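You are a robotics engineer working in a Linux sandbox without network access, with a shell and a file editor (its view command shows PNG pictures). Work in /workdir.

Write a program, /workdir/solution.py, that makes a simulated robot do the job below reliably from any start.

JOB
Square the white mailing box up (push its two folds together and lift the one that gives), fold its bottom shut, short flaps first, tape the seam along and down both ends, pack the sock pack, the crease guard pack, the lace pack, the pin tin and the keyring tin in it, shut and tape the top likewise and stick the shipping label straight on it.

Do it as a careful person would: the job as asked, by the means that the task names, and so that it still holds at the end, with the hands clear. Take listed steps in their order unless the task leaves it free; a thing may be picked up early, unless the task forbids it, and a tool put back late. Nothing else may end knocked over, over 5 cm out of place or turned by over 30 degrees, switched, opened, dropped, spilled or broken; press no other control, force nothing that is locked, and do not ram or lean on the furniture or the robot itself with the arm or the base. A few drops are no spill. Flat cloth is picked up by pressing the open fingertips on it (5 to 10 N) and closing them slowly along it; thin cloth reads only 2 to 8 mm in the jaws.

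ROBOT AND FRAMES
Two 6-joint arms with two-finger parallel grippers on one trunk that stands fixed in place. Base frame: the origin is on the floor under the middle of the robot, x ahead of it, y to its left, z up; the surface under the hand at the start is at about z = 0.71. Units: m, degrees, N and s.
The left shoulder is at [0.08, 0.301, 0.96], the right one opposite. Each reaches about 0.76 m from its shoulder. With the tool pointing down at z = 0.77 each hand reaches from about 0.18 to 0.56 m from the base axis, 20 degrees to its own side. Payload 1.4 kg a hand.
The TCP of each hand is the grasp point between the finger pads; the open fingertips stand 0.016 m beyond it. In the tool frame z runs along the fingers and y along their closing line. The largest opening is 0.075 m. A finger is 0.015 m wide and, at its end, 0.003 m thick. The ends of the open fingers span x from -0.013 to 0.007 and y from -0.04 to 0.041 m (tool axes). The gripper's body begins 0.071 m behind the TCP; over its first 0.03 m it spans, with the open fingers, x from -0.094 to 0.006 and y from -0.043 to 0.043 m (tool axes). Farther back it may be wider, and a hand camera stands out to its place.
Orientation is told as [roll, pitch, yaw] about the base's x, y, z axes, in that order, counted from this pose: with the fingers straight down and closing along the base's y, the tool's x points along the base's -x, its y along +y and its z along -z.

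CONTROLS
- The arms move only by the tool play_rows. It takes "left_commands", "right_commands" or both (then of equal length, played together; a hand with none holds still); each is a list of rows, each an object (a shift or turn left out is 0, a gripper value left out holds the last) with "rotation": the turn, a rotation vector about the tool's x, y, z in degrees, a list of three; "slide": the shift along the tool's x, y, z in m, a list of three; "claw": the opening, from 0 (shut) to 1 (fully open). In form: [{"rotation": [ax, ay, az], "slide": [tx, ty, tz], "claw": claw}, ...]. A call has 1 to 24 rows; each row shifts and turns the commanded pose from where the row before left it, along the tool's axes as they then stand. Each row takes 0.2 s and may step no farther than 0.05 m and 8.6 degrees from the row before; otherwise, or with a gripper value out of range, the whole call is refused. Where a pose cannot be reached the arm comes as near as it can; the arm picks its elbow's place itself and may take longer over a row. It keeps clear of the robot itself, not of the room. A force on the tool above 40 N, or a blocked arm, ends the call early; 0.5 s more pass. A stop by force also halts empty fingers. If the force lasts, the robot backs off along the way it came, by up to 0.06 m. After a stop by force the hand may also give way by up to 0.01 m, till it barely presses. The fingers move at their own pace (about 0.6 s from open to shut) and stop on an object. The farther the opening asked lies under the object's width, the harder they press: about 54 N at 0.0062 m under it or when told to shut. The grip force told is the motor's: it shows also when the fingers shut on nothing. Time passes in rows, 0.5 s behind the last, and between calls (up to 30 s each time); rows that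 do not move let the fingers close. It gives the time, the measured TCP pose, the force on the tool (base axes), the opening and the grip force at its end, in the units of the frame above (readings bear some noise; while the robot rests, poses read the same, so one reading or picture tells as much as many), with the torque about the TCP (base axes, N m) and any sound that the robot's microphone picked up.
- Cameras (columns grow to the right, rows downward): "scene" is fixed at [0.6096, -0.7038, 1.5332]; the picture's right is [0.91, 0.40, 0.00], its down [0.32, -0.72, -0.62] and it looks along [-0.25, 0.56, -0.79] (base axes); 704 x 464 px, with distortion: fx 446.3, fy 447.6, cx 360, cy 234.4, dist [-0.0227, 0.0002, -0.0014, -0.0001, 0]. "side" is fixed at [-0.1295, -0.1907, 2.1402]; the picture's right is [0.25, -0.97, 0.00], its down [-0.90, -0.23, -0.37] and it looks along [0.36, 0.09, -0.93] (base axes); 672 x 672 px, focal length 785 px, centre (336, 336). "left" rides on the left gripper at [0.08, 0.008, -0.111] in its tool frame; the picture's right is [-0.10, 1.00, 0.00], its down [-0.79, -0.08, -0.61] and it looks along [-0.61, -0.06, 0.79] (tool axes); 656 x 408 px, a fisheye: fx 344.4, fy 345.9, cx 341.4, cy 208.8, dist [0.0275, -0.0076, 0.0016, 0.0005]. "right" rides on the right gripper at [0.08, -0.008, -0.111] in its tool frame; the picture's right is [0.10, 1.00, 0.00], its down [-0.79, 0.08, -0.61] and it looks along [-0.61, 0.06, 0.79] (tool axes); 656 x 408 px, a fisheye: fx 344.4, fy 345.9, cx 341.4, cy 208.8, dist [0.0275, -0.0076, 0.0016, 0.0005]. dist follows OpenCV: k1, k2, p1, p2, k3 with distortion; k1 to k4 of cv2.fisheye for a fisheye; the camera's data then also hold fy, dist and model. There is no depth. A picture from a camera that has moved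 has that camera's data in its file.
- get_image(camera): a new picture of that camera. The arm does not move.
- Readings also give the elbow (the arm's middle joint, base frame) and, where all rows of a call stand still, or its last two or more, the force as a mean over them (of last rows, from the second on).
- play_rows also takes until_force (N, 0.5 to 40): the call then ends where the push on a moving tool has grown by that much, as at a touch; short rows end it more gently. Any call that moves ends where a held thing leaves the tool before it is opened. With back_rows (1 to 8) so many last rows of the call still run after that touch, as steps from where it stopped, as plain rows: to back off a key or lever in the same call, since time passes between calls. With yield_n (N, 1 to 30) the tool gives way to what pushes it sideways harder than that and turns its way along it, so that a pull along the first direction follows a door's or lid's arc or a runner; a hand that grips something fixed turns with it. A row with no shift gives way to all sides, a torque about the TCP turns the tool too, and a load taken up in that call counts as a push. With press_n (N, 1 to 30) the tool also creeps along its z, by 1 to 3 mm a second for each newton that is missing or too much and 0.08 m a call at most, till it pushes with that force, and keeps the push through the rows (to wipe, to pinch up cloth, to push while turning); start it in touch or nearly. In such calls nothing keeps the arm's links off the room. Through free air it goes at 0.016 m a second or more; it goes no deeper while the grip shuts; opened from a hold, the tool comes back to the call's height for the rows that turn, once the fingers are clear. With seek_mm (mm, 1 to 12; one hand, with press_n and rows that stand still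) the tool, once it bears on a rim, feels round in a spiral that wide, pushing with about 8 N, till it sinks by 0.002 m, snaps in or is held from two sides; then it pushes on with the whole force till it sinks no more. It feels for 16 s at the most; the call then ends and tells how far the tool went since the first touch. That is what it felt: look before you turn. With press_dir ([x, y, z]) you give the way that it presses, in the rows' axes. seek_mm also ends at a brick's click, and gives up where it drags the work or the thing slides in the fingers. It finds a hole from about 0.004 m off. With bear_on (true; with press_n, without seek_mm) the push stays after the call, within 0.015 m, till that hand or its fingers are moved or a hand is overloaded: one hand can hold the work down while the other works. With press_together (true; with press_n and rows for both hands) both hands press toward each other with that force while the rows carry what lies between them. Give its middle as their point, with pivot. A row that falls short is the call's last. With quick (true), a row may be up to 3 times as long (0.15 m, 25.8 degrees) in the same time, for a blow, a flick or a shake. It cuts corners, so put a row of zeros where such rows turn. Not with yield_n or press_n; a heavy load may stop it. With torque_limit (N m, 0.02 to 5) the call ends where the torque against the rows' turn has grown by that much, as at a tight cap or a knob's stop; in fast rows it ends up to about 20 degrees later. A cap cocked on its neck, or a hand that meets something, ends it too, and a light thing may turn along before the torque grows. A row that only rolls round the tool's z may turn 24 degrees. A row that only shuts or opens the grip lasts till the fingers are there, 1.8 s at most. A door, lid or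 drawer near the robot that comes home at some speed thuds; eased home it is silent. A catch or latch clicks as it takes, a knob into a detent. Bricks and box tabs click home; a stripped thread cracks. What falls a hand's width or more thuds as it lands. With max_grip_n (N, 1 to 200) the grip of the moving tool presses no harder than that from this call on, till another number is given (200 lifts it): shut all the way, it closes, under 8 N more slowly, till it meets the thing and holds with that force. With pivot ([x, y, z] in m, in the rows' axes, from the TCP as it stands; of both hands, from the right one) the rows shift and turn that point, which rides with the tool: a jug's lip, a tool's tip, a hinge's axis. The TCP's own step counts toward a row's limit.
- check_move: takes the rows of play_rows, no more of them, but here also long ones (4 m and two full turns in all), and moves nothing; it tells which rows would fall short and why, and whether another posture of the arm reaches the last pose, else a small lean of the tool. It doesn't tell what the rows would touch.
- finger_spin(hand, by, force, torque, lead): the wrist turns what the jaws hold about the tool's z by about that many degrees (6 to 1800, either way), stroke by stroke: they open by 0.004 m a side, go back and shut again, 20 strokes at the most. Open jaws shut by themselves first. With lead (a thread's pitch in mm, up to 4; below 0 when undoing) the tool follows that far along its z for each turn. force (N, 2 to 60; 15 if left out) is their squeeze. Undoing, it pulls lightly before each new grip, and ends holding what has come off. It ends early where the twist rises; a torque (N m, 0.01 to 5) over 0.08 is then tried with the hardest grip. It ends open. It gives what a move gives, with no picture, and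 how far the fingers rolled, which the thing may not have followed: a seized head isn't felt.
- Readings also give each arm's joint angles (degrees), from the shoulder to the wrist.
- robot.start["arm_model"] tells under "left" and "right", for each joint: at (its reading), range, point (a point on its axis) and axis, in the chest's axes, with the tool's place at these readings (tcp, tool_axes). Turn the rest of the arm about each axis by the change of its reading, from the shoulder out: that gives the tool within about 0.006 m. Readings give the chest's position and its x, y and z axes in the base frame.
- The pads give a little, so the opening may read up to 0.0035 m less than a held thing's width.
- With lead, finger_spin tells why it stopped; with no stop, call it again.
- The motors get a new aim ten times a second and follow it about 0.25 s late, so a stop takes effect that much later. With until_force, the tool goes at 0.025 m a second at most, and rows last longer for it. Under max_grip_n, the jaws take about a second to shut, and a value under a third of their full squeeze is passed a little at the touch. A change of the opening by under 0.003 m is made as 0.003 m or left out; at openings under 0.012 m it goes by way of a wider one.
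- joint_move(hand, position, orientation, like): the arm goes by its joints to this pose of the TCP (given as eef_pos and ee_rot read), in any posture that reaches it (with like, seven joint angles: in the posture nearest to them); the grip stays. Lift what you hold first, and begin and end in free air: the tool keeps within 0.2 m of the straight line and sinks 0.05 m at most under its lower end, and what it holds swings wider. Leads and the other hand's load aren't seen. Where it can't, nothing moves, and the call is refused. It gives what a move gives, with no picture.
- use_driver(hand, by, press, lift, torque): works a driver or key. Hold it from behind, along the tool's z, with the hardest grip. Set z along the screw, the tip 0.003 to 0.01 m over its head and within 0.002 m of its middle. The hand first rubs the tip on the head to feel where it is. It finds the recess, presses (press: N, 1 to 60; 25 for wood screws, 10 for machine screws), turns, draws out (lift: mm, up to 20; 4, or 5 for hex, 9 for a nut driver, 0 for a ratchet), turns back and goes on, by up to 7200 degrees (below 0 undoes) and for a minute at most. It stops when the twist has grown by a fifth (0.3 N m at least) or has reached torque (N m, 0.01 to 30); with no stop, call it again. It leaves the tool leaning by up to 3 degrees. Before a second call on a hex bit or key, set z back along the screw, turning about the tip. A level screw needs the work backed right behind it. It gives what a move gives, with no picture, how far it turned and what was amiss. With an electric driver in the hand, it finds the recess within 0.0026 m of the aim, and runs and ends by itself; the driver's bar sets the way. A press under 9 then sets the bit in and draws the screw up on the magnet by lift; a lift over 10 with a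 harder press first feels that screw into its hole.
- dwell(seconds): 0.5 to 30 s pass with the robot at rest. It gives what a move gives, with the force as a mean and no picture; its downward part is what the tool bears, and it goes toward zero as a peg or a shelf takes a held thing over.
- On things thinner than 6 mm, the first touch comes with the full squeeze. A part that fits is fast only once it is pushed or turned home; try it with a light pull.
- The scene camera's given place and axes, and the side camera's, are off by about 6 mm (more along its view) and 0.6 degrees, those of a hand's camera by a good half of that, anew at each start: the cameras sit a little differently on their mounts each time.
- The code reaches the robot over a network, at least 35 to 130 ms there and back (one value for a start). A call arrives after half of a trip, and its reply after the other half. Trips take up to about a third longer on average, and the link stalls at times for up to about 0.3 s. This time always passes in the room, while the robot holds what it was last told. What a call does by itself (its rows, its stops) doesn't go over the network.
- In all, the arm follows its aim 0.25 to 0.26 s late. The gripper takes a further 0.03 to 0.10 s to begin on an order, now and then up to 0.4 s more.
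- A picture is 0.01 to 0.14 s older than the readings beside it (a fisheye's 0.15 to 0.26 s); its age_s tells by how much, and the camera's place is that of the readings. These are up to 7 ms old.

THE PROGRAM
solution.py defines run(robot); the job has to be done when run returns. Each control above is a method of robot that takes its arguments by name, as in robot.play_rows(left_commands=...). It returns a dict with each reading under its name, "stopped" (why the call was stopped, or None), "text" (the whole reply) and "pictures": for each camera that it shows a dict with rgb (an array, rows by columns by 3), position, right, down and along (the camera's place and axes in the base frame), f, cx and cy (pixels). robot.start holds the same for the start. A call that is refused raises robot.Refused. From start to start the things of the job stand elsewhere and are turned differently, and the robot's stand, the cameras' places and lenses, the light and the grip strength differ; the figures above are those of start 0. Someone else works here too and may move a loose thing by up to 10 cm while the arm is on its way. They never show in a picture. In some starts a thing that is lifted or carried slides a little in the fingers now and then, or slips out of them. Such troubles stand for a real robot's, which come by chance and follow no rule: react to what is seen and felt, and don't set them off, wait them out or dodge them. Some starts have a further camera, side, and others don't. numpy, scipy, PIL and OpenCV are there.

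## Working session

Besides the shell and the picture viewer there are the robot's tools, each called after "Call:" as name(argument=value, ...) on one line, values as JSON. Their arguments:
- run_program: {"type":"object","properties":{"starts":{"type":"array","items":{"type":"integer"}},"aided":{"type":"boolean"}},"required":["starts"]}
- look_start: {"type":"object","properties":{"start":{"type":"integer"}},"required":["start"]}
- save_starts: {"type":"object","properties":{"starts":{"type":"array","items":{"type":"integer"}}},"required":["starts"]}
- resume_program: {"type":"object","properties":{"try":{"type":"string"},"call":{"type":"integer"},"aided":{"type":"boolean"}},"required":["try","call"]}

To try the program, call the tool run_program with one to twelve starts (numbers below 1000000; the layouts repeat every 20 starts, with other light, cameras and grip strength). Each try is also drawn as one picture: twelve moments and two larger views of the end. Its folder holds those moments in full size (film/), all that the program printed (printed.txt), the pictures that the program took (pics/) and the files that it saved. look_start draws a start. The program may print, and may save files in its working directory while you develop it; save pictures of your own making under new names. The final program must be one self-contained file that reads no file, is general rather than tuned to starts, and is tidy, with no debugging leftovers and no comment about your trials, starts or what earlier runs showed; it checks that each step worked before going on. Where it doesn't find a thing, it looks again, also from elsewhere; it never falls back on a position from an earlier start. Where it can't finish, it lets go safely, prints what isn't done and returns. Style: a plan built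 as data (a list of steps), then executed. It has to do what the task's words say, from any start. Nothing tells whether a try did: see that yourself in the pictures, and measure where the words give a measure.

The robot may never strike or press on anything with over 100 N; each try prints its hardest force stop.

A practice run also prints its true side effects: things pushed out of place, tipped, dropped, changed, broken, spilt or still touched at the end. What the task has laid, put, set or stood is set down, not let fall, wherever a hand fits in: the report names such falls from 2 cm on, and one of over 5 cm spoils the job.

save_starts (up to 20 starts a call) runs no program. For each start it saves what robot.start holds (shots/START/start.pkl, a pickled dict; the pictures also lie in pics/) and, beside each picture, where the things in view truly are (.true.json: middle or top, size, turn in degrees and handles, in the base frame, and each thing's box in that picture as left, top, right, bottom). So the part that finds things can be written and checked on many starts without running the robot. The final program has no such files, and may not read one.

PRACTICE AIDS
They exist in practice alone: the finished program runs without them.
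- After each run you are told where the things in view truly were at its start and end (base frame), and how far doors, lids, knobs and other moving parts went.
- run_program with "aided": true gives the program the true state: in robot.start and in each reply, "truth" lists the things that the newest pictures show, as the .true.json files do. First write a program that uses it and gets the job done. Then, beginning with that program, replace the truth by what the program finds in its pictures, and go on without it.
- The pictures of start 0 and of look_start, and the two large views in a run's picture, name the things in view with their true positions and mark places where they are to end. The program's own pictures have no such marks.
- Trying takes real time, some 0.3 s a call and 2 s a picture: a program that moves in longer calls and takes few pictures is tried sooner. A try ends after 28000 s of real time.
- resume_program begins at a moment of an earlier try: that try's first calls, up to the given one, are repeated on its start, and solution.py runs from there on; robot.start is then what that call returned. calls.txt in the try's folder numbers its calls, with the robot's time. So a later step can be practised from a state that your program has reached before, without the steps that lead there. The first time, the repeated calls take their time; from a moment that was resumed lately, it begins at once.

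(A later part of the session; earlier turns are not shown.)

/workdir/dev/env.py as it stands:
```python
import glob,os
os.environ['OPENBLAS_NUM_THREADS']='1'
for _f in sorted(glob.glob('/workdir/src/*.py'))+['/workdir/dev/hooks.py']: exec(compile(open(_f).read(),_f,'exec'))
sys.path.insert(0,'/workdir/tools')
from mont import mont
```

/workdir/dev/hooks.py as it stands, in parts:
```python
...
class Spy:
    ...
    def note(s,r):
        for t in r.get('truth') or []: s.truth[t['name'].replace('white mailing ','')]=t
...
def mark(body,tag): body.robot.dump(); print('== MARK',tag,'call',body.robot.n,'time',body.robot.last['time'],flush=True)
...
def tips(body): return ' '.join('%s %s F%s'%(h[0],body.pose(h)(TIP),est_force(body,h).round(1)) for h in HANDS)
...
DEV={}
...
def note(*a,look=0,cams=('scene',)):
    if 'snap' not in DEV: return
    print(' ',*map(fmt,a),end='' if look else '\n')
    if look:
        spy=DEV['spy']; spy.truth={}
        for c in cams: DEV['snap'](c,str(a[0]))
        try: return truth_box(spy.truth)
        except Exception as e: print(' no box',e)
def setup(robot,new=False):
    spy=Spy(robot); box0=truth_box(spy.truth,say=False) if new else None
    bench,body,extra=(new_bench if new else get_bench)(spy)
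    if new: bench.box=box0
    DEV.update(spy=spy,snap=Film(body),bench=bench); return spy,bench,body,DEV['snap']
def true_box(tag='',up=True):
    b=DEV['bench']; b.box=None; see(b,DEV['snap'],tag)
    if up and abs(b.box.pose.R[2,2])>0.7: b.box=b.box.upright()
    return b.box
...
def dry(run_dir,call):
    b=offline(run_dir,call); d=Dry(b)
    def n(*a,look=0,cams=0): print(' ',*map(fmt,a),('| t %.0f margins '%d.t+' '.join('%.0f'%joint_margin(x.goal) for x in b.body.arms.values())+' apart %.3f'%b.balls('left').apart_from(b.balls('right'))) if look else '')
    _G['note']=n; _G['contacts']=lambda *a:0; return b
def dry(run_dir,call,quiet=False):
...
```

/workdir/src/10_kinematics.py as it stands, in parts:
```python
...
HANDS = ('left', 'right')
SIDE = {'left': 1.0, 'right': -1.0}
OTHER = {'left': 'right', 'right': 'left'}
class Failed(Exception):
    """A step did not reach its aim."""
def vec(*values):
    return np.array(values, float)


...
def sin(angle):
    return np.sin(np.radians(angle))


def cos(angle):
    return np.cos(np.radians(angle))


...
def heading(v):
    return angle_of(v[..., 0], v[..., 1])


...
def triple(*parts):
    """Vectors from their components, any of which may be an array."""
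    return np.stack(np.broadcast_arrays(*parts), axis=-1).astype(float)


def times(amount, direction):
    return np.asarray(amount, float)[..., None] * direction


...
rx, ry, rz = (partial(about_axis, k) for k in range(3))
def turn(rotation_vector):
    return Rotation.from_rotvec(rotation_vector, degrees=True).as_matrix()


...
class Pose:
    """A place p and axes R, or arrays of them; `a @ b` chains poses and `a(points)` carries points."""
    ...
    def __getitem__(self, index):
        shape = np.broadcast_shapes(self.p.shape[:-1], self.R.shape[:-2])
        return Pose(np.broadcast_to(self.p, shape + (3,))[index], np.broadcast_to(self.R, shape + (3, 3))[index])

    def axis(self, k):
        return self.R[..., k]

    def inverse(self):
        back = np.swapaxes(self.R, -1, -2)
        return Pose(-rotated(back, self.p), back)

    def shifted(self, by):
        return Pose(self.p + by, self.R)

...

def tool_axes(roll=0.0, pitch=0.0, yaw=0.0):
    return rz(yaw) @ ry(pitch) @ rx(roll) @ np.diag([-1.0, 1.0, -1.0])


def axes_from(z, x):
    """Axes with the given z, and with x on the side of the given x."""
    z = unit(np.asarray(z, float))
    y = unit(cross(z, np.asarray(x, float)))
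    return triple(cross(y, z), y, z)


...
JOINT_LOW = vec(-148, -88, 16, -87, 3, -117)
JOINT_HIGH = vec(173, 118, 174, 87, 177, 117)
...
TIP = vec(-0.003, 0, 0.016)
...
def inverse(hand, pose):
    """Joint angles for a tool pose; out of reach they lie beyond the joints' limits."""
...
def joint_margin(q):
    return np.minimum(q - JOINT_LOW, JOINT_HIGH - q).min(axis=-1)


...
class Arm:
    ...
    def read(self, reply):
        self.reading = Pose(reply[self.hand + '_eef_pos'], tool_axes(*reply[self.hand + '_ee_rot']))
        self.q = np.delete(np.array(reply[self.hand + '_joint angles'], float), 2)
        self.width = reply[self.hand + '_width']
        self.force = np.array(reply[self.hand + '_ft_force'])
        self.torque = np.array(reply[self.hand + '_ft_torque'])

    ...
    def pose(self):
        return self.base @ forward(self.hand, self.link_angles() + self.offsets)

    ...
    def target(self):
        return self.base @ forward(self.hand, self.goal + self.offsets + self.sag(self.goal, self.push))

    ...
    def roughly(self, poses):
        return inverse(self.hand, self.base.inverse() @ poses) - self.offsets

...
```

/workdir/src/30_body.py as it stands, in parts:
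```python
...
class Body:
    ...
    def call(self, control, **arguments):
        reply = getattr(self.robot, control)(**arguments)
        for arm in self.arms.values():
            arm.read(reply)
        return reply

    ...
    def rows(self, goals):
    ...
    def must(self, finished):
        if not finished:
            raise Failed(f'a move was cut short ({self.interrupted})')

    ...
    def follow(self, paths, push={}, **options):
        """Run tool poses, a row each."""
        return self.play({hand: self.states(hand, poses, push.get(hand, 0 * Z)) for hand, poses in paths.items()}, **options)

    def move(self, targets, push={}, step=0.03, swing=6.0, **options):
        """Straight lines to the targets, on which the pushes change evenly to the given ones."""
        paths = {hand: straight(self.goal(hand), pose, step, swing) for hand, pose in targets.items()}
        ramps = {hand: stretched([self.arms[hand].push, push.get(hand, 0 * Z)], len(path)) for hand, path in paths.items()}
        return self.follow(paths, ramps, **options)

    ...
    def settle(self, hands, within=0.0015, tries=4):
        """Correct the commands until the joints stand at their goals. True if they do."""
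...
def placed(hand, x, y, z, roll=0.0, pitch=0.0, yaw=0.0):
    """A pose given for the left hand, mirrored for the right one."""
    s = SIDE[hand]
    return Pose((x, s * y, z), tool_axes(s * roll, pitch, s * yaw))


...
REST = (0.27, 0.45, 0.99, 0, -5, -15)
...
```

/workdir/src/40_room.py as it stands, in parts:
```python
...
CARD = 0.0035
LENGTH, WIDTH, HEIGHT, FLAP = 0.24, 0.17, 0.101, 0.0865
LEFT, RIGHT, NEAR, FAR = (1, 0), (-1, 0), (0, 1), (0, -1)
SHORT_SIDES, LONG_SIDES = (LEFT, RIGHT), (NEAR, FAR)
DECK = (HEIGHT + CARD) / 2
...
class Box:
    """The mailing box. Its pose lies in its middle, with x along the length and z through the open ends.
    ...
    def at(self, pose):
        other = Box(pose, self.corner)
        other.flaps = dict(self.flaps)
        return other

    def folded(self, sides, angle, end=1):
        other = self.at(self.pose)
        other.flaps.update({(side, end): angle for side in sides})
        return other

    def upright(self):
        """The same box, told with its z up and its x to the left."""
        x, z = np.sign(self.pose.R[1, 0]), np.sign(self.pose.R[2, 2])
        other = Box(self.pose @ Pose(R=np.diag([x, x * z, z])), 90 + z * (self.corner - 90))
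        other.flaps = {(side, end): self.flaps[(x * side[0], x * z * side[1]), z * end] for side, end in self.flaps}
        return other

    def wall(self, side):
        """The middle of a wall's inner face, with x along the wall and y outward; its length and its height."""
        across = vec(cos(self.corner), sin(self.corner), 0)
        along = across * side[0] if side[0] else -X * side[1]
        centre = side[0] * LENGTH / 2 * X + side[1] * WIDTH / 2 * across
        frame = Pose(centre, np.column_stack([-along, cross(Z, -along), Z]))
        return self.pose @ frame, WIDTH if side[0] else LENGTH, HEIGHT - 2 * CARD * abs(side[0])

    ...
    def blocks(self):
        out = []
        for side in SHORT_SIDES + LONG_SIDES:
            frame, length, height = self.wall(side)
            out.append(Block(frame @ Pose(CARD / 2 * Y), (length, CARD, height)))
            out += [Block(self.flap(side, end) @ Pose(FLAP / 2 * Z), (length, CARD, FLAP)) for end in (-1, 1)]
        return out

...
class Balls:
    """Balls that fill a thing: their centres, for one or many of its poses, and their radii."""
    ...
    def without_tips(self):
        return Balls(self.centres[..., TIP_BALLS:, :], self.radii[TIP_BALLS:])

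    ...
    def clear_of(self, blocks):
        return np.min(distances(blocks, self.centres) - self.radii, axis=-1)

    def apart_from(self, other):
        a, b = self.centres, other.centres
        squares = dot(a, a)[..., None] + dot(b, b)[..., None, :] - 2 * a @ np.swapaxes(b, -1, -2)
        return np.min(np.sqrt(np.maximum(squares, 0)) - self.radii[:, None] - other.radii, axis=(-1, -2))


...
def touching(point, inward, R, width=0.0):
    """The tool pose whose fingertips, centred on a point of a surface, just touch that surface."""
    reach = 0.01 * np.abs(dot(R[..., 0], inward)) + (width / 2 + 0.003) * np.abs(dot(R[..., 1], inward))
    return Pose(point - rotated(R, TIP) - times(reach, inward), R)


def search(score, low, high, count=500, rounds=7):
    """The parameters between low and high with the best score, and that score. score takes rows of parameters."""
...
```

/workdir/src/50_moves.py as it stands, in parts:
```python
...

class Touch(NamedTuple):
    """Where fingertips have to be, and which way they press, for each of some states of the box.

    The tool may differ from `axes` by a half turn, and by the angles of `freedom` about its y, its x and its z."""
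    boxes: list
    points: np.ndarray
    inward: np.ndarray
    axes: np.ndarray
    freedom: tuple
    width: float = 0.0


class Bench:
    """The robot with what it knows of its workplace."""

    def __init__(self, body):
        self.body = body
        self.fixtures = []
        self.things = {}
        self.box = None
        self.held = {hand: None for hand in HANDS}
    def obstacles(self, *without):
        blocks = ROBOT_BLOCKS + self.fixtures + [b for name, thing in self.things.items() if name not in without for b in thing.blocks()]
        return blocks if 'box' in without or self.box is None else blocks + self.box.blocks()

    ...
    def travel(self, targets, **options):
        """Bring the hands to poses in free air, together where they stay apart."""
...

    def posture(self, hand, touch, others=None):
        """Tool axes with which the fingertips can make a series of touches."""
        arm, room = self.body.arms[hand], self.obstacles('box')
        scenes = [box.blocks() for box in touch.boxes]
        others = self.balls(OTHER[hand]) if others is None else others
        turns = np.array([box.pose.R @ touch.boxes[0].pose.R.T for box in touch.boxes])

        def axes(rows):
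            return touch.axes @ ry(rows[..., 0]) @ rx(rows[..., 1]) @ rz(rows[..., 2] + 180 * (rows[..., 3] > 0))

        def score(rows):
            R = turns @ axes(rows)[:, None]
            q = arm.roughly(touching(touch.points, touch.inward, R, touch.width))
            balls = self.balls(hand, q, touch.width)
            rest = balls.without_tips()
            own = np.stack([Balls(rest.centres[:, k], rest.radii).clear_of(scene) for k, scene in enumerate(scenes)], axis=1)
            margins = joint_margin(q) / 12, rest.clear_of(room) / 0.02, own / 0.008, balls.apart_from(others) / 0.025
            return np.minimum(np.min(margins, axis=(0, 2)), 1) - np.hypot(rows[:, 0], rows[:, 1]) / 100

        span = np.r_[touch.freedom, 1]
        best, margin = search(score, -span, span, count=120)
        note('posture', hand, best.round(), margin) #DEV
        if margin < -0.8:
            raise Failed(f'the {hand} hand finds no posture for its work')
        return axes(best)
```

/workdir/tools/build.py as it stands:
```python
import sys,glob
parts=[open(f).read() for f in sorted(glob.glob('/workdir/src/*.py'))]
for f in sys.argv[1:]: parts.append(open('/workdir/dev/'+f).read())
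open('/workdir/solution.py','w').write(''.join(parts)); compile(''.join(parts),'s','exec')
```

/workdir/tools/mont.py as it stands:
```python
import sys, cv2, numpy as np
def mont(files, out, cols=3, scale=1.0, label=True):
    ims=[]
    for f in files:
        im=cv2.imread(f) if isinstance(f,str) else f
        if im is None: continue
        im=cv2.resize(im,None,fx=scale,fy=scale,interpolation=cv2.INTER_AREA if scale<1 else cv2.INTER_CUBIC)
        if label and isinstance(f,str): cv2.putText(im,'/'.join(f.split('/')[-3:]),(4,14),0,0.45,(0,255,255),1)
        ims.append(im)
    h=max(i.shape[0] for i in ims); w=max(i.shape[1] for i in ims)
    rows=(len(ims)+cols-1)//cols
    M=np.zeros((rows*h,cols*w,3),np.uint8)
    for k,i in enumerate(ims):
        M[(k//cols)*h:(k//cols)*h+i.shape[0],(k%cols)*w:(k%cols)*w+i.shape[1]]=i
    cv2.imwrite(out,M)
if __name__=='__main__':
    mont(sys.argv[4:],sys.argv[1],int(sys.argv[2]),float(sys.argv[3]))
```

```bash
cd /workdir
python3 - <<'E'
p='/workdir/src/50_moves.py'; s=open(p).read()
a=s.index('class Touch'); b=s.index('class Bench'); s=s[:a]+s[b:]
a=s.index('    def posture'); s=s[:a]+'''    def posture(self, hand, poses, boxes, axes, freedom, width=0.0, others=None):
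        """The tool axes that leave the arm most room in `poses(axes)`, a pose for each of some states of the box.

        They differ from `axes` by no more than the angles of `freedom` about the tool's y, x and z."""
        arm, room = self.body.arms[hand], self.obstacles('box')
        scenes = [box.blocks() for box in boxes]
        others = self.balls(OTHER[hand]) if others is None else others

        def turned(rows):
            return axes @ ry(rows[..., 0]) @ rx(rows[..., 1]) @ rz(rows[..., 2])

        def score(rows):
            q = arm.roughly(poses(turned(rows)[:, None]))
            balls = self.balls(hand, q, width)
            rest = balls.without_tips()
            own = np.stack([Balls(rest.centres[:, k], rest.radii).clear_of(scene) for k, scene in enumerate(scenes)], axis=1)
            margins = joint_margin(q) / 12, rest.clear_of(room) / 0.02, own / 0.008, balls.apart_from(others) / 0.025
            return np.minimum(np.min(margins, axis=(0, 2)), 1) - np.hypot(rows[:, 0], rows[:, 1]) / 100 - np.abs(rows[:, 2]) / 1000

        best, margin = search(score, -np.array(freedom), freedom, count=100)
        note('posture', hand, best.round(), margin) #DEV
        if margin < -0.8:
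            raise Failed(f'the {hand} hand finds no posture for its work')
        return turned(best)
'''
open(p,'w').write(s)
E
cat > src/62_flaps.py <<'E'


# ---------------------------------------------------------------- folding the flaps

FLAP_FORCE, FLAP_SET, OVER_BEND, HAND_OVER = 3.0, 0.61, 146.0, 68.0
HOLD_WIDTH, HOLD_FORCE = 0.04, 8.0


def leaning(toward, angle, camera):
    """Tool axes of a hand that points down and leans toward a side, with its camera on a given side."""
    return axes_from(-Z * cos(angle) - toward * sin(angle), camera)


def between(first, last, step):
    return np.linspace(first, last, int(np.max(np.abs(np.subtract(last, first))) / step) + 2)


class Sweep(NamedTuple):
    """A fingertip that follows an upper flap round its crease, `aside` from the flap's middle.

    `finger` is that fingertip's place on the tool's y; `tilt` leans the hand outward while the flap is still open."""
    box: Box
    side: tuple
    aside: np.ndarray
    axes: np.ndarray
    finger: float = 0.0
    tilt: float = 0.0

    def touches(self, angles, gaps=0.0):
        flap = self.box.flap(self.side, 1, np.asarray(angles, float))
        return flap(triple(0, CARD / 2 + gaps, 0.066)) + self.aside, -flap.axis(1)

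    def poses(self, angles, gaps=0.0):
        hinge = self.box.wall(self.side)[0].axis(0)
        R = turn(times(self.tilt * (np.minimum(angles, 90) / 90 - 1), hinge)) @ self.axes
        return touching(*self.touches(angles, gaps), R) @ Pose(-self.finger * Y)

    def pushes(self, angles):
        bent = np.clip((angles - self.box.flaps[self.side, 1]) / 40, 0, 1)
        return times(FLAP_FORCE * bent, self.touches(angles)[1])

    def fitted(self, bench, hand, last, freedom):
        """The same sweep with the tool turned so that the arm has room for it."""
        first = self.box.flaps[self.side, 1]
        angles, gaps = np.r_[first, np.linspace(first, last, 5)], 0.02 * (np.arange(6) == 0)
        boxes = [self.box.folded([self.side], angle) for angle in angles]
        return self._replace(axes=bench.posture(hand, lambda R: self._replace(axes=R).poses(angles, gaps), boxes, self.axes, freedom))


def sweep_flaps(body, sweeps, angles, holder=None):
    """Take flaps through rows of angles, a column for each hand. A holder takes up the sideways push."""
    paths = {hand: sweep.poses(column) for (hand, sweep), column in zip(sweeps.items(), angles.T)}
    pushes = {hand: sweep.pushes(column) for (hand, sweep), column in zip(sweeps.items(), angles.T)}
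    if holder:
        arm = body.arms[holder]
        arm.contact = arm.target.inverse()(paths[OTHER[holder]][len(angles) // 2](TIP) * (1, 1, 0) + arm.target.p * Z)
        paths[holder], pushes[holder] = [arm.target] * len(angles), -pushes[OTHER[holder]] * (1, 1, 0)
    body.must(body.follow(paths, pushes, rest=2))
    for (hand, sweep), angle in zip(sweeps.items(), angles[-1]):
        note('swept', hand, angle, body.arms[hand].miss * 1000, look=1) #DEV
        if body.arms[hand].miss @ sweep.touches(angle)[1] < -0.012:
            raise Failed('a flap is jammed')


def fold_short_flaps(bench, left_limit):
    """Fold both short flaps in, and hold them there until their creases take a set: the right one then lies flat."""
    body, box = bench.body, bench.box
    limits, sweeps = vec(left_limit, OVER_BEND), {}
    for hand, side, limit in zip(HANDS, SHORT_SIDES, limits):
        outward = SIDE[hand] * box.pose.axis(0)
        sweeps[hand] = Sweep(box, side, 0 * Z, leaning(outward, 18, outward), tilt=15).fitted(bench, hand, limit, (12, 12, 40))
    starts = {hand: box.flaps[sweep.side, 1] for hand, sweep in sweeps.items()}
    bench.travel({hand: sweep.poses(starts[hand], 0.02) for hand, sweep in sweeps.items()}, claw=0)
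    body.settle(HANDS, 0.003)
    body.move({hand: sweep.poses(starts[hand]) for hand, sweep in sweeps.items()}, step=0.008)
    sweep_flaps(body, sweeps, np.minimum(between(list(starts.values()), [OVER_BEND] * 2, 7), limits))
    body.call('dwell', seconds=12)
    rests = FLAP_SET * limits
    body.follow({hand: sweep.poses(column, 0.004) for (hand, sweep), column in zip(sweeps.items(), between(limits, rests - 8, 10).T)})
    body.move({hand: sweep.poses(rest - 8, 0.02) for (hand, sweep), rest in zip(sweeps.items(), rests)})
    bench.box = box.folded([LEFT], rests[0]).folded([RIGHT], rests[1])


def pinched(box, angles, axes):
    """The right hand's pose on the right corner of the far flap; `axes` count from the flap's."""
    return box.flap(FAR, 1, angles) @ Pose((LENGTH / 2 - 0.012, 0, FLAP - 0.022), axes)


def fold_far_flap(bench, place):
    """Pinch the far flap, bring the box to a place by it, and turn it over the short flaps, which the left hand holds flat.

    A push on one flap would send the light box away; the pinch holds it. The right hand stays on the flap."""
    body, box, goal = bench.body, bench.box, bench.box.at(place)
    angles = np.linspace(0, HAND_OVER, 4)

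    def poses(R):
        first = pinched(box, angles[:1], R)
        return joined(first @ Pose(-0.04 * Z), first, pinched(goal, angles, R))

    boxes = [box, box] + [goal.folded([FAR], angle) for angle in angles]
    axes = bench.posture('right', poses, boxes, axes_from(vec(-sin(60), 0, -cos(60)), -Z), (28, 0, 0), 0.025)
    grip = pinched(box, 0.0, axes)
    bench.travel({'right': grip @ Pose(-0.045 * Z), 'left': placed('left', *REST)}, claw={'left': 0, 'right': 0.03})
    body.settle(['right'])
    body.move({'right': grip}, step=0.012)
    body.grip(['right'], 0)
    note('pinched', body.arms['right'].width, look=1) #DEV
    body.move({'right': pinched(goal, 0.0, axes)}, {'right': -Z}, step=0.008, swing=2)
    body.settle(['right'])
    note('carried', place.p, heading(place.axis(0)), look=1) #DEV
    bench.box, toward = goal, place.axis(1)
    short = Sweep(goal, LEFT, 0.04 * toward, leaning(toward, 10, toward))
    bench.travel({'left': short.poses(goal.flaps[LEFT, 1], 0.025)})
    sweep_flaps(body, {'left': short}, between([goal.flaps[LEFT, 1] - 8], [97], 7))
    body.must(body.follow({'right': pinched(goal, between(0, HAND_OVER, 4), axes)}, {'right': -2.5 * Z}, rest=2))
    note('turned', body.arms['right'].miss * 1000, look=1) #DEV
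    body.move({'left': short.poses(90, 0.03)})
    bench.box = goal.folded(SHORT_SIDES, 90).folded([FAR], HAND_OVER)


def fold_near_flap(bench):
    """The left hand takes the near flap between its open fingers and folds it, so that it ends up on both long flaps."""
    body, box = bench.body, bench.box
    along = box.pose.axis(0)
    sweep = Sweep(box, NEAR, 0.07 * along, leaning(along, 14, along), -HOLD_WIDTH / 2 - 0.0015, 15)
    start = sweep.poses(0, 0.012)
    bench.travel({'left': start @ Pose(-0.035 * Z)}, claw=HOLD_WIDTH)
    body.move({'left': start}, step=0.012)
    sweep_flaps(body, {'left': sweep}, between([0], [HAND_OVER], 6), holder='right')
    body.arms['right'].contact = TIP
    body.move({hand: body.goal(hand) for hand in HANDS}, {'left': -5 * Z}, claw={'left': HOLD_WIDTH, 'right': 0.012}, rest=3)
    body.move({'right': body.goal('right') @ Pose(-0.06 * Z)}, step=0.012)
    note('let go', look=1) #DEV
    body.must(body.follow({'left': sweep.poses(between(HAND_OVER, 90, 4))}, {'left': -HOLD_FORCE * Z}, rest=2))
    bench.box = box.folded(LONG_SIDES, 90)
E
python3 - <<'E'
p='/workdir/src/10_kinematics.py'; s=open(p).read()
s=s.replace('''def tool_axes(''','''def joined(*poses):
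    """Arrays of poses, one after the other along their last axis."""
    parts = [pose[..., :] for pose in poses]
    return Pose(np.concatenate([part.p for part in parts], axis=-2), np.concatenate([part.R for part in parts], axis=-3))


def tool_axes(''',1)
s=s.replace('''        return Pose(np.broadcast_to(self.p, shape + (3,))[index], np.broadcast_to(self.R, shape + (3, 3))[index])''','''        return Pose(np.broadcast_to(self.p, shape + (3,))[index], np.broadcast_to(self.R, shape + (3, 3))[index])''')
s=s.replace("pose[..., :] for pose","pose[:] for pose")
open(p,'w').write(s)
E
cat > dev/t4.py <<'E'
exec(open('/workdir/dev/env.py').read())
b=dry('runs/040_start40',95); b.box=b.box.upright()
t=time.time()
fold_short_flaps(b,146); fold_far_flap(b,Pose(b.box.pose.p,rz(72))); note('far',look=1); fold_near_flap(b); note('near',look=1); print(time.time()-t)
E
cat > dev/x17.py <<'E'
def run(robot):
    spy,bench,body,snap=setup(robot); true_box('free')
    fold_short_flaps(bench,146); true_box('short'); mark(body,'short')
    fold_far_flap(bench,Pose(bench.box.pose.p,rz(72))); mark(body,'far')
    fold_near_flap(bench); note('near',tips(body),look=1,cams=('scene','side')); mark(body,'near')
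E
python3 dev/t4.py && python3 tools/build.py hooks.py x17.py
```

```text
  posture left [0. 0. 0.] 0.9993 
  posture right [0. 0. 0.] 0.9993 
  swept left 146 [-0.705 -0.853  0.213] | t 11 jl 13 rooml 101 jr 13 roomr 119 apart -15
  swept right 146 [-0.463  0.849  0.349] | t 11 
  posture right [4. 0. 0.] -0.5043 
  pinched 0 | t 36 jl 12 rooml 101 jr 20 roomr 119 apart -16
  carried [ 0.338 -0.03   0.846] 72 | t 39 jr 31 roomr 165 apart 511
  swept left 97 [0.613 0.498 0.408] | t 44 jl 13 rooml 93 apart 98Traceback (most recent call last):
  File "/workdir/dev/t4.py", line 4, in <module>
    fold_short_flaps(b,146); fold_far_flap(b,Pose(b.box.pose.p,rz(72))); note('far',look=1); fold_near_flap(b); note('near',look=1); print(time.time()-t)
                             ~~~~~~~~~~~~~^^^^^^^^^^^^^^^^^^^^^^^^^^^^^
  File "/workdir/src/62_flaps.py", line 115, in fold_far_flap
    body.must(body.follow({'right': pinched(goal, between(0, HAND_OVER, 4), axes)}, {'right': -2.5 * Z}, rest=2))
              ~~~~~~~~~~~^^^^^^^^^^^^^^^^^^^^^^^^^^^^^^^^^^^^^^^^^^^^^^^^^^^^^^^^^^^^^^^^^^^^^^^^^^^^^^^^^^^^^^^
  File "/workdir/src/30_body.py", line 117, in follow
    return self.play({hand: self.states(hand, poses, push.get(hand, 0 * Z)) for hand, poses in paths.items()}, **options)
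                            ~~~~~~~~~~~^^^^^^^^^^^^^^^^^^^^^^^^^^^^^^^^^^^^
  File "/workdir/src/30_body.py", line 112, in states
    raise Failed(f'the {hand} hand cannot reach where it has to go')
Failed: the right hand cannot reach where it has to go
```

```bash
cd /workdir; cat > dev/t5.py <<'E'
exec(open('/workdir/dev/env.py').read())
for zc in (.8475,.762):
  for cx,cy in ((.34,-.03),(.41,-.13),(.305,.07)):
    h=heading(vec(cx-.06,cy+.3))+28
    box=Box(Pose((cx,cy,zc),rz(h))); print('box',cx,cy,zc,round(h))
    for chi in (45,60,75,90,100):
        R=axes_from(vec(-sin(chi),0,-cos(chi)),-Z); row=[]
        for bx,a in ((box.at(Pose(box.pose.p,rz(90))),0),(box,0),(box,35),(box,55),(box,68)):
            q=inverse('right',pinched(bx,float(a),R)); row.append('%4.0f(j%d)'%(joint_margin(q),1+np.minimum(q-JOINT_LOW,JOINT_HIGH-q).argmin()))
        print('   chi',chi,*row,q.round())
E
python3 dev/t5.py
```

```text
box 0.34 -0.03 0.8475 72
   chi 45   28(j4)   47(j4)   27(j3)    9(j3)   -1(j3) [ 46. -10. 175. -59. 107. -69.]
   chi 60   28(j5)   34(j5)   19(j3)    2(j3)   -7(j3) [ 31.  -3. 181. -76.  78. -73.]
   chi 75   12(j5)   20(j5)   12(j3)   -0(j3)   -9(j4) [ 15.  14. 180. -96.  48. -74.]
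   chi 90  -63(j6)   11(j5)    5(j4)  -12(j4)  -28(j4) [   4.   31.  174. -115.   22.  -68.]
   chi 100  -81(j4)  -42(j4)  -57(j4)  -60(j4)  -57(j4) [   0.   47.  164. -144.   10.  -45.]
box 0.41 -0.13 0.8475 54
   chi 45    2(j4)   47(j4)   27(j3)    9(j3)   -1(j3) [ 28. -10. 175. -59. 107. -69.]
   chi 60   -4(j4)   34(j5)   19(j3)    2(j3)   -6(j3) [ 13.  -3. 180. -76.  78. -73.]
   chi 75  -25(j4)   20(j5)   12(j3)   -0(j3)   -9(j4) [ -3.  14. 180. -96.  48. -74.]
   chi 90  -72(j4)   11(j5)    5(j4)  -12(j4)  -28(j4) [ -14.   31.  174. -115.   22.  -68.]
   chi 100  -94(j4)  -42(j4)  -57(j4)  -60(j4)  -57(j4) [ -18.   47.  164. -144.   10.  -46.]
box 0.305 0.07 0.8475 84
   chi 45   44(j4)   50(j4)   36(j3)   19(j3)   10(j3) [ 58.   3. 164. -61. 106. -70.]
   chi 60   34(j5)   38(j5)   27(j3)   12(j3)    5(j3) [ 47.   7. 169. -75.  81. -72.]
   chi 75   21(j5)   25(j5)   21(j3)   10(j3)   -2(j4) [ 35.  17. 169. -89.  55. -73.]
   chi 90   13(j5)   19(j4)    8(j4)   -5(j4)  -16(j4) [  26.   29.  164. -103.   31.  -68.]
   chi 100  -27(j4)  -23(j4)  -32(j4)  -33(j4)  -31(j4) [  21.   39.  157. -118.   18.  -57.]
box 0.34 -0.03 0.762 72
   chi 45   43(j5)   48(j3)   13(j3)   -0(j3)  -31(j4) [  46.   50.  174. -118.  107.  -69.]
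   chi 60   28(j5)   34(j5)    7(j3)  -14(j4)  -52(j4) [  31.   66.  175. -139.   78.  -73.]
   chi 75   12(j5)   20(j5)    6(j3)  -32(j4)  -57(j4) [  15.   70.  171. -144.   48.  -74.]
   chi 90  -63(j6)  -11(j4)  -31(j4)  -48(j4)  -56(j4) [   4.   71.  163. -143.   22.  -68.]
   chi 100  -90(j4)  -60(j4)  -76(j4)  -77(j4)  -73(j4) [   0.   76.  151. -160.   10.  -45.]
box 0.41 -0.13 0.762 54
   chi 45   21(j4)   48(j3)   13(j3)   -0(j3)  -31(j4) [  28.   50.  174. -118.  107.  -69.]
   chi 60   12(j6)   34(j5)    7(j3)  -14(j4)  -52(j4) [  13.   66.  175. -139.   78.  -73.]
   chi 75  -11(j6)   20(j5)    6(j3)  -32(j4)  -57(j4) [  -3.   70.  171. -144.   48.  -74.]
   chi 90  -63(j6)  -11(j4)  -31(j4)  -48(j4)  -56(j4) [ -14.   71.  163. -143.   22.  -68.]
   chi 100  -89(j4)  -60(j4)  -76(j4)  -77(j4)  -73(j4) [ -18.   76.  151. -160.   10.  -46.]
box 0.305 0.07 0.762 84
   chi 45   48(j5)   51(j5)   25(j3)   12(j3)  -10(j4) [ 58.  40. 163. -97. 106. -70.]
   chi 60   34(j5)   38(j5)   18(j3)    1(j4)  -27(j4) [  47.   49.  165. -114.   81.  -72.]
   chi 75   21(j5)   25(j5)   15(j4)  -16(j4)  -35(j4) [  35.   57.  163. -122.   55.  -73.]
   chi 90    2(j4)   -3(j4)  -20(j4)  -33(j4)  -40(j4) [  26.   62.  155. -127.   31.  -68.]
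   chi 100  -42(j4)  -40(j4)  -50(j4)  -51(j4)  -49(j4) [  21.   67.  147. -136.   18.  -57.]
```

```bash
cd /workdir; python3 - <<'E'
p='/workdir/src/62_flaps.py'; s=open(p).read()
s=s.replace("146.0, 68.0","146.0, 50.0")
s=s.replace("leaning(outward, 18, outward), tilt=15).fitted(bench, hand, limit, (12, 12, 40))","leaning(outward, 30, outward))")
s=s.replace("Pose((LENGTH / 2 - 0.012, 0, FLAP - 0.022), axes)","Pose((LENGTH / 2 - 0.022, 0, FLAP - 0.016), axes)")
s=s.replace("vec(-sin(60), 0, -cos(60)), -Z), (28, 0, 0)","vec(-sin(45), 0, -cos(45)), -Z), (25, 0, 0)")
a=s.index("def fold_near_flap")
s=s[:a]+'''def fold_near_flap(bench, wide=0.064):
    """The left hand takes the near flap between its open fingers and folds it, so that it ends up on both long flaps."""
    body, box = bench.body, bench.box
    along = box.pose.axis(0)
    sweep = Sweep(box, NEAR, 0.065 * along, leaning(along, 14, along), -wide / 2 - 0.0015, 8)
    start = sweep.poses(0, 0.012)
    bench.travel({'left': start @ Pose(-0.035 * Z)}, claw=wide)
    body.move({'left': start}, step=0.012)
    sweep_flaps(body, {'left': sweep}, between([0], [HAND_OVER], 5), holder='right')
    body.move({hand: body.goal(hand) for hand in HANDS}, {'left': -5 * Z}, claw={'left': wide, 'right': 0.012}, rest=3)
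    body.arms['right'].contact = TIP
    body.move({'right': body.goal('right') @ Pose(-0.07 * Z)}, step=0.012)
    note('let go', look=1) #DEV
    shut = touching(box.pose((0.075, 0, DECK)), -Z, sweep.axes)
    body.move({'left': shut.shifted(0.022 * Z)}, {'left': -6 * Z}, step=0.006)
    body.move({'left': shut}, {'left': -HOLD_FORCE * Z}, step=0.005, claw=HOLD_WIDTH, rest=2)
    bench.box = box.folded(LONG_SIDES, 90)
'''
a=s.index("    def fitted"); b=s.index("def sweep_flaps"); s=s[:a].rstrip()+"\n\n\n"+s[b:]
open(p,'w').write(s)
E
python3 dev/t4.py && python3 tools/build.py hooks.py x17.py
```

```text
  swept left 146 [-0.471 -0.667  0.313] | t 11 jl 13 rooml 114 jr 13 roomr 133 apart 37
  swept right 146 [-0.323  0.624  0.278] | t 11 
  posture right [-16.   0.   0.] 0.3696 
  pinched 0 | t 33 jl 12 rooml 114 jr 23 roomr 133 apart 35
  carried [ 0.338 -0.03   0.846] 72 | t 36 jr 25 roomr 158 apart 511
  swept left 97 [0.613 0.498 0.408] | t 41 jl 13 rooml 93 apart 96
  turned [ 0.393 -0.561  0.344] | t 45 jr 7 roomr 113 apart 92
  far | t 46 jl 24 rooml 93 apart 111
  swept left 50 [-0.594 -0.619  0.224] | t 54 jl 17 rooml 84 apart 106 jr 7 roomr 114
  let go | t 57 jl 20 rooml 101 jr 4 roomr 103 apart 107
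  near | t 61 jl 19 rooml 102 apart 155
2.8099615573883057
```

```bash
cd /workdir && wc -l src/* && ls tools dev
```

```text
  284 src/10_kinematics.py
  214 src/20_cameras.py
  191 src/30_body.py
  154 src/40_room.py
  101 src/50_moves.py
  108 src/55_square.py
   65 src/60_box.py
  130 src/62_flaps.py
 1247 total
dev:
a1.py
a10.py
a2.py
a3.py
a4.py
a5.py
a6.py
a7.py
a8.py
a9.py
b1.py
b2.py
b3.py
b4.py
cam.py
e1.py
e2.py
env.py
hooks.py
kin.py
lib0.py
lib1.py
ortho.py
sfm.py
t1.py
t2.py
t3.py
t4.py
t5.py
x1.py
x10.py
x11.py
x12.py
x13.py
x14.py
x15.py
x16.py
x17.py
x18.py
x2.py
x3.py
x4.py
x5.py
x6.py
x7.py
x8.py
x9.py

tools:
build.py
mont.py
p
v
```

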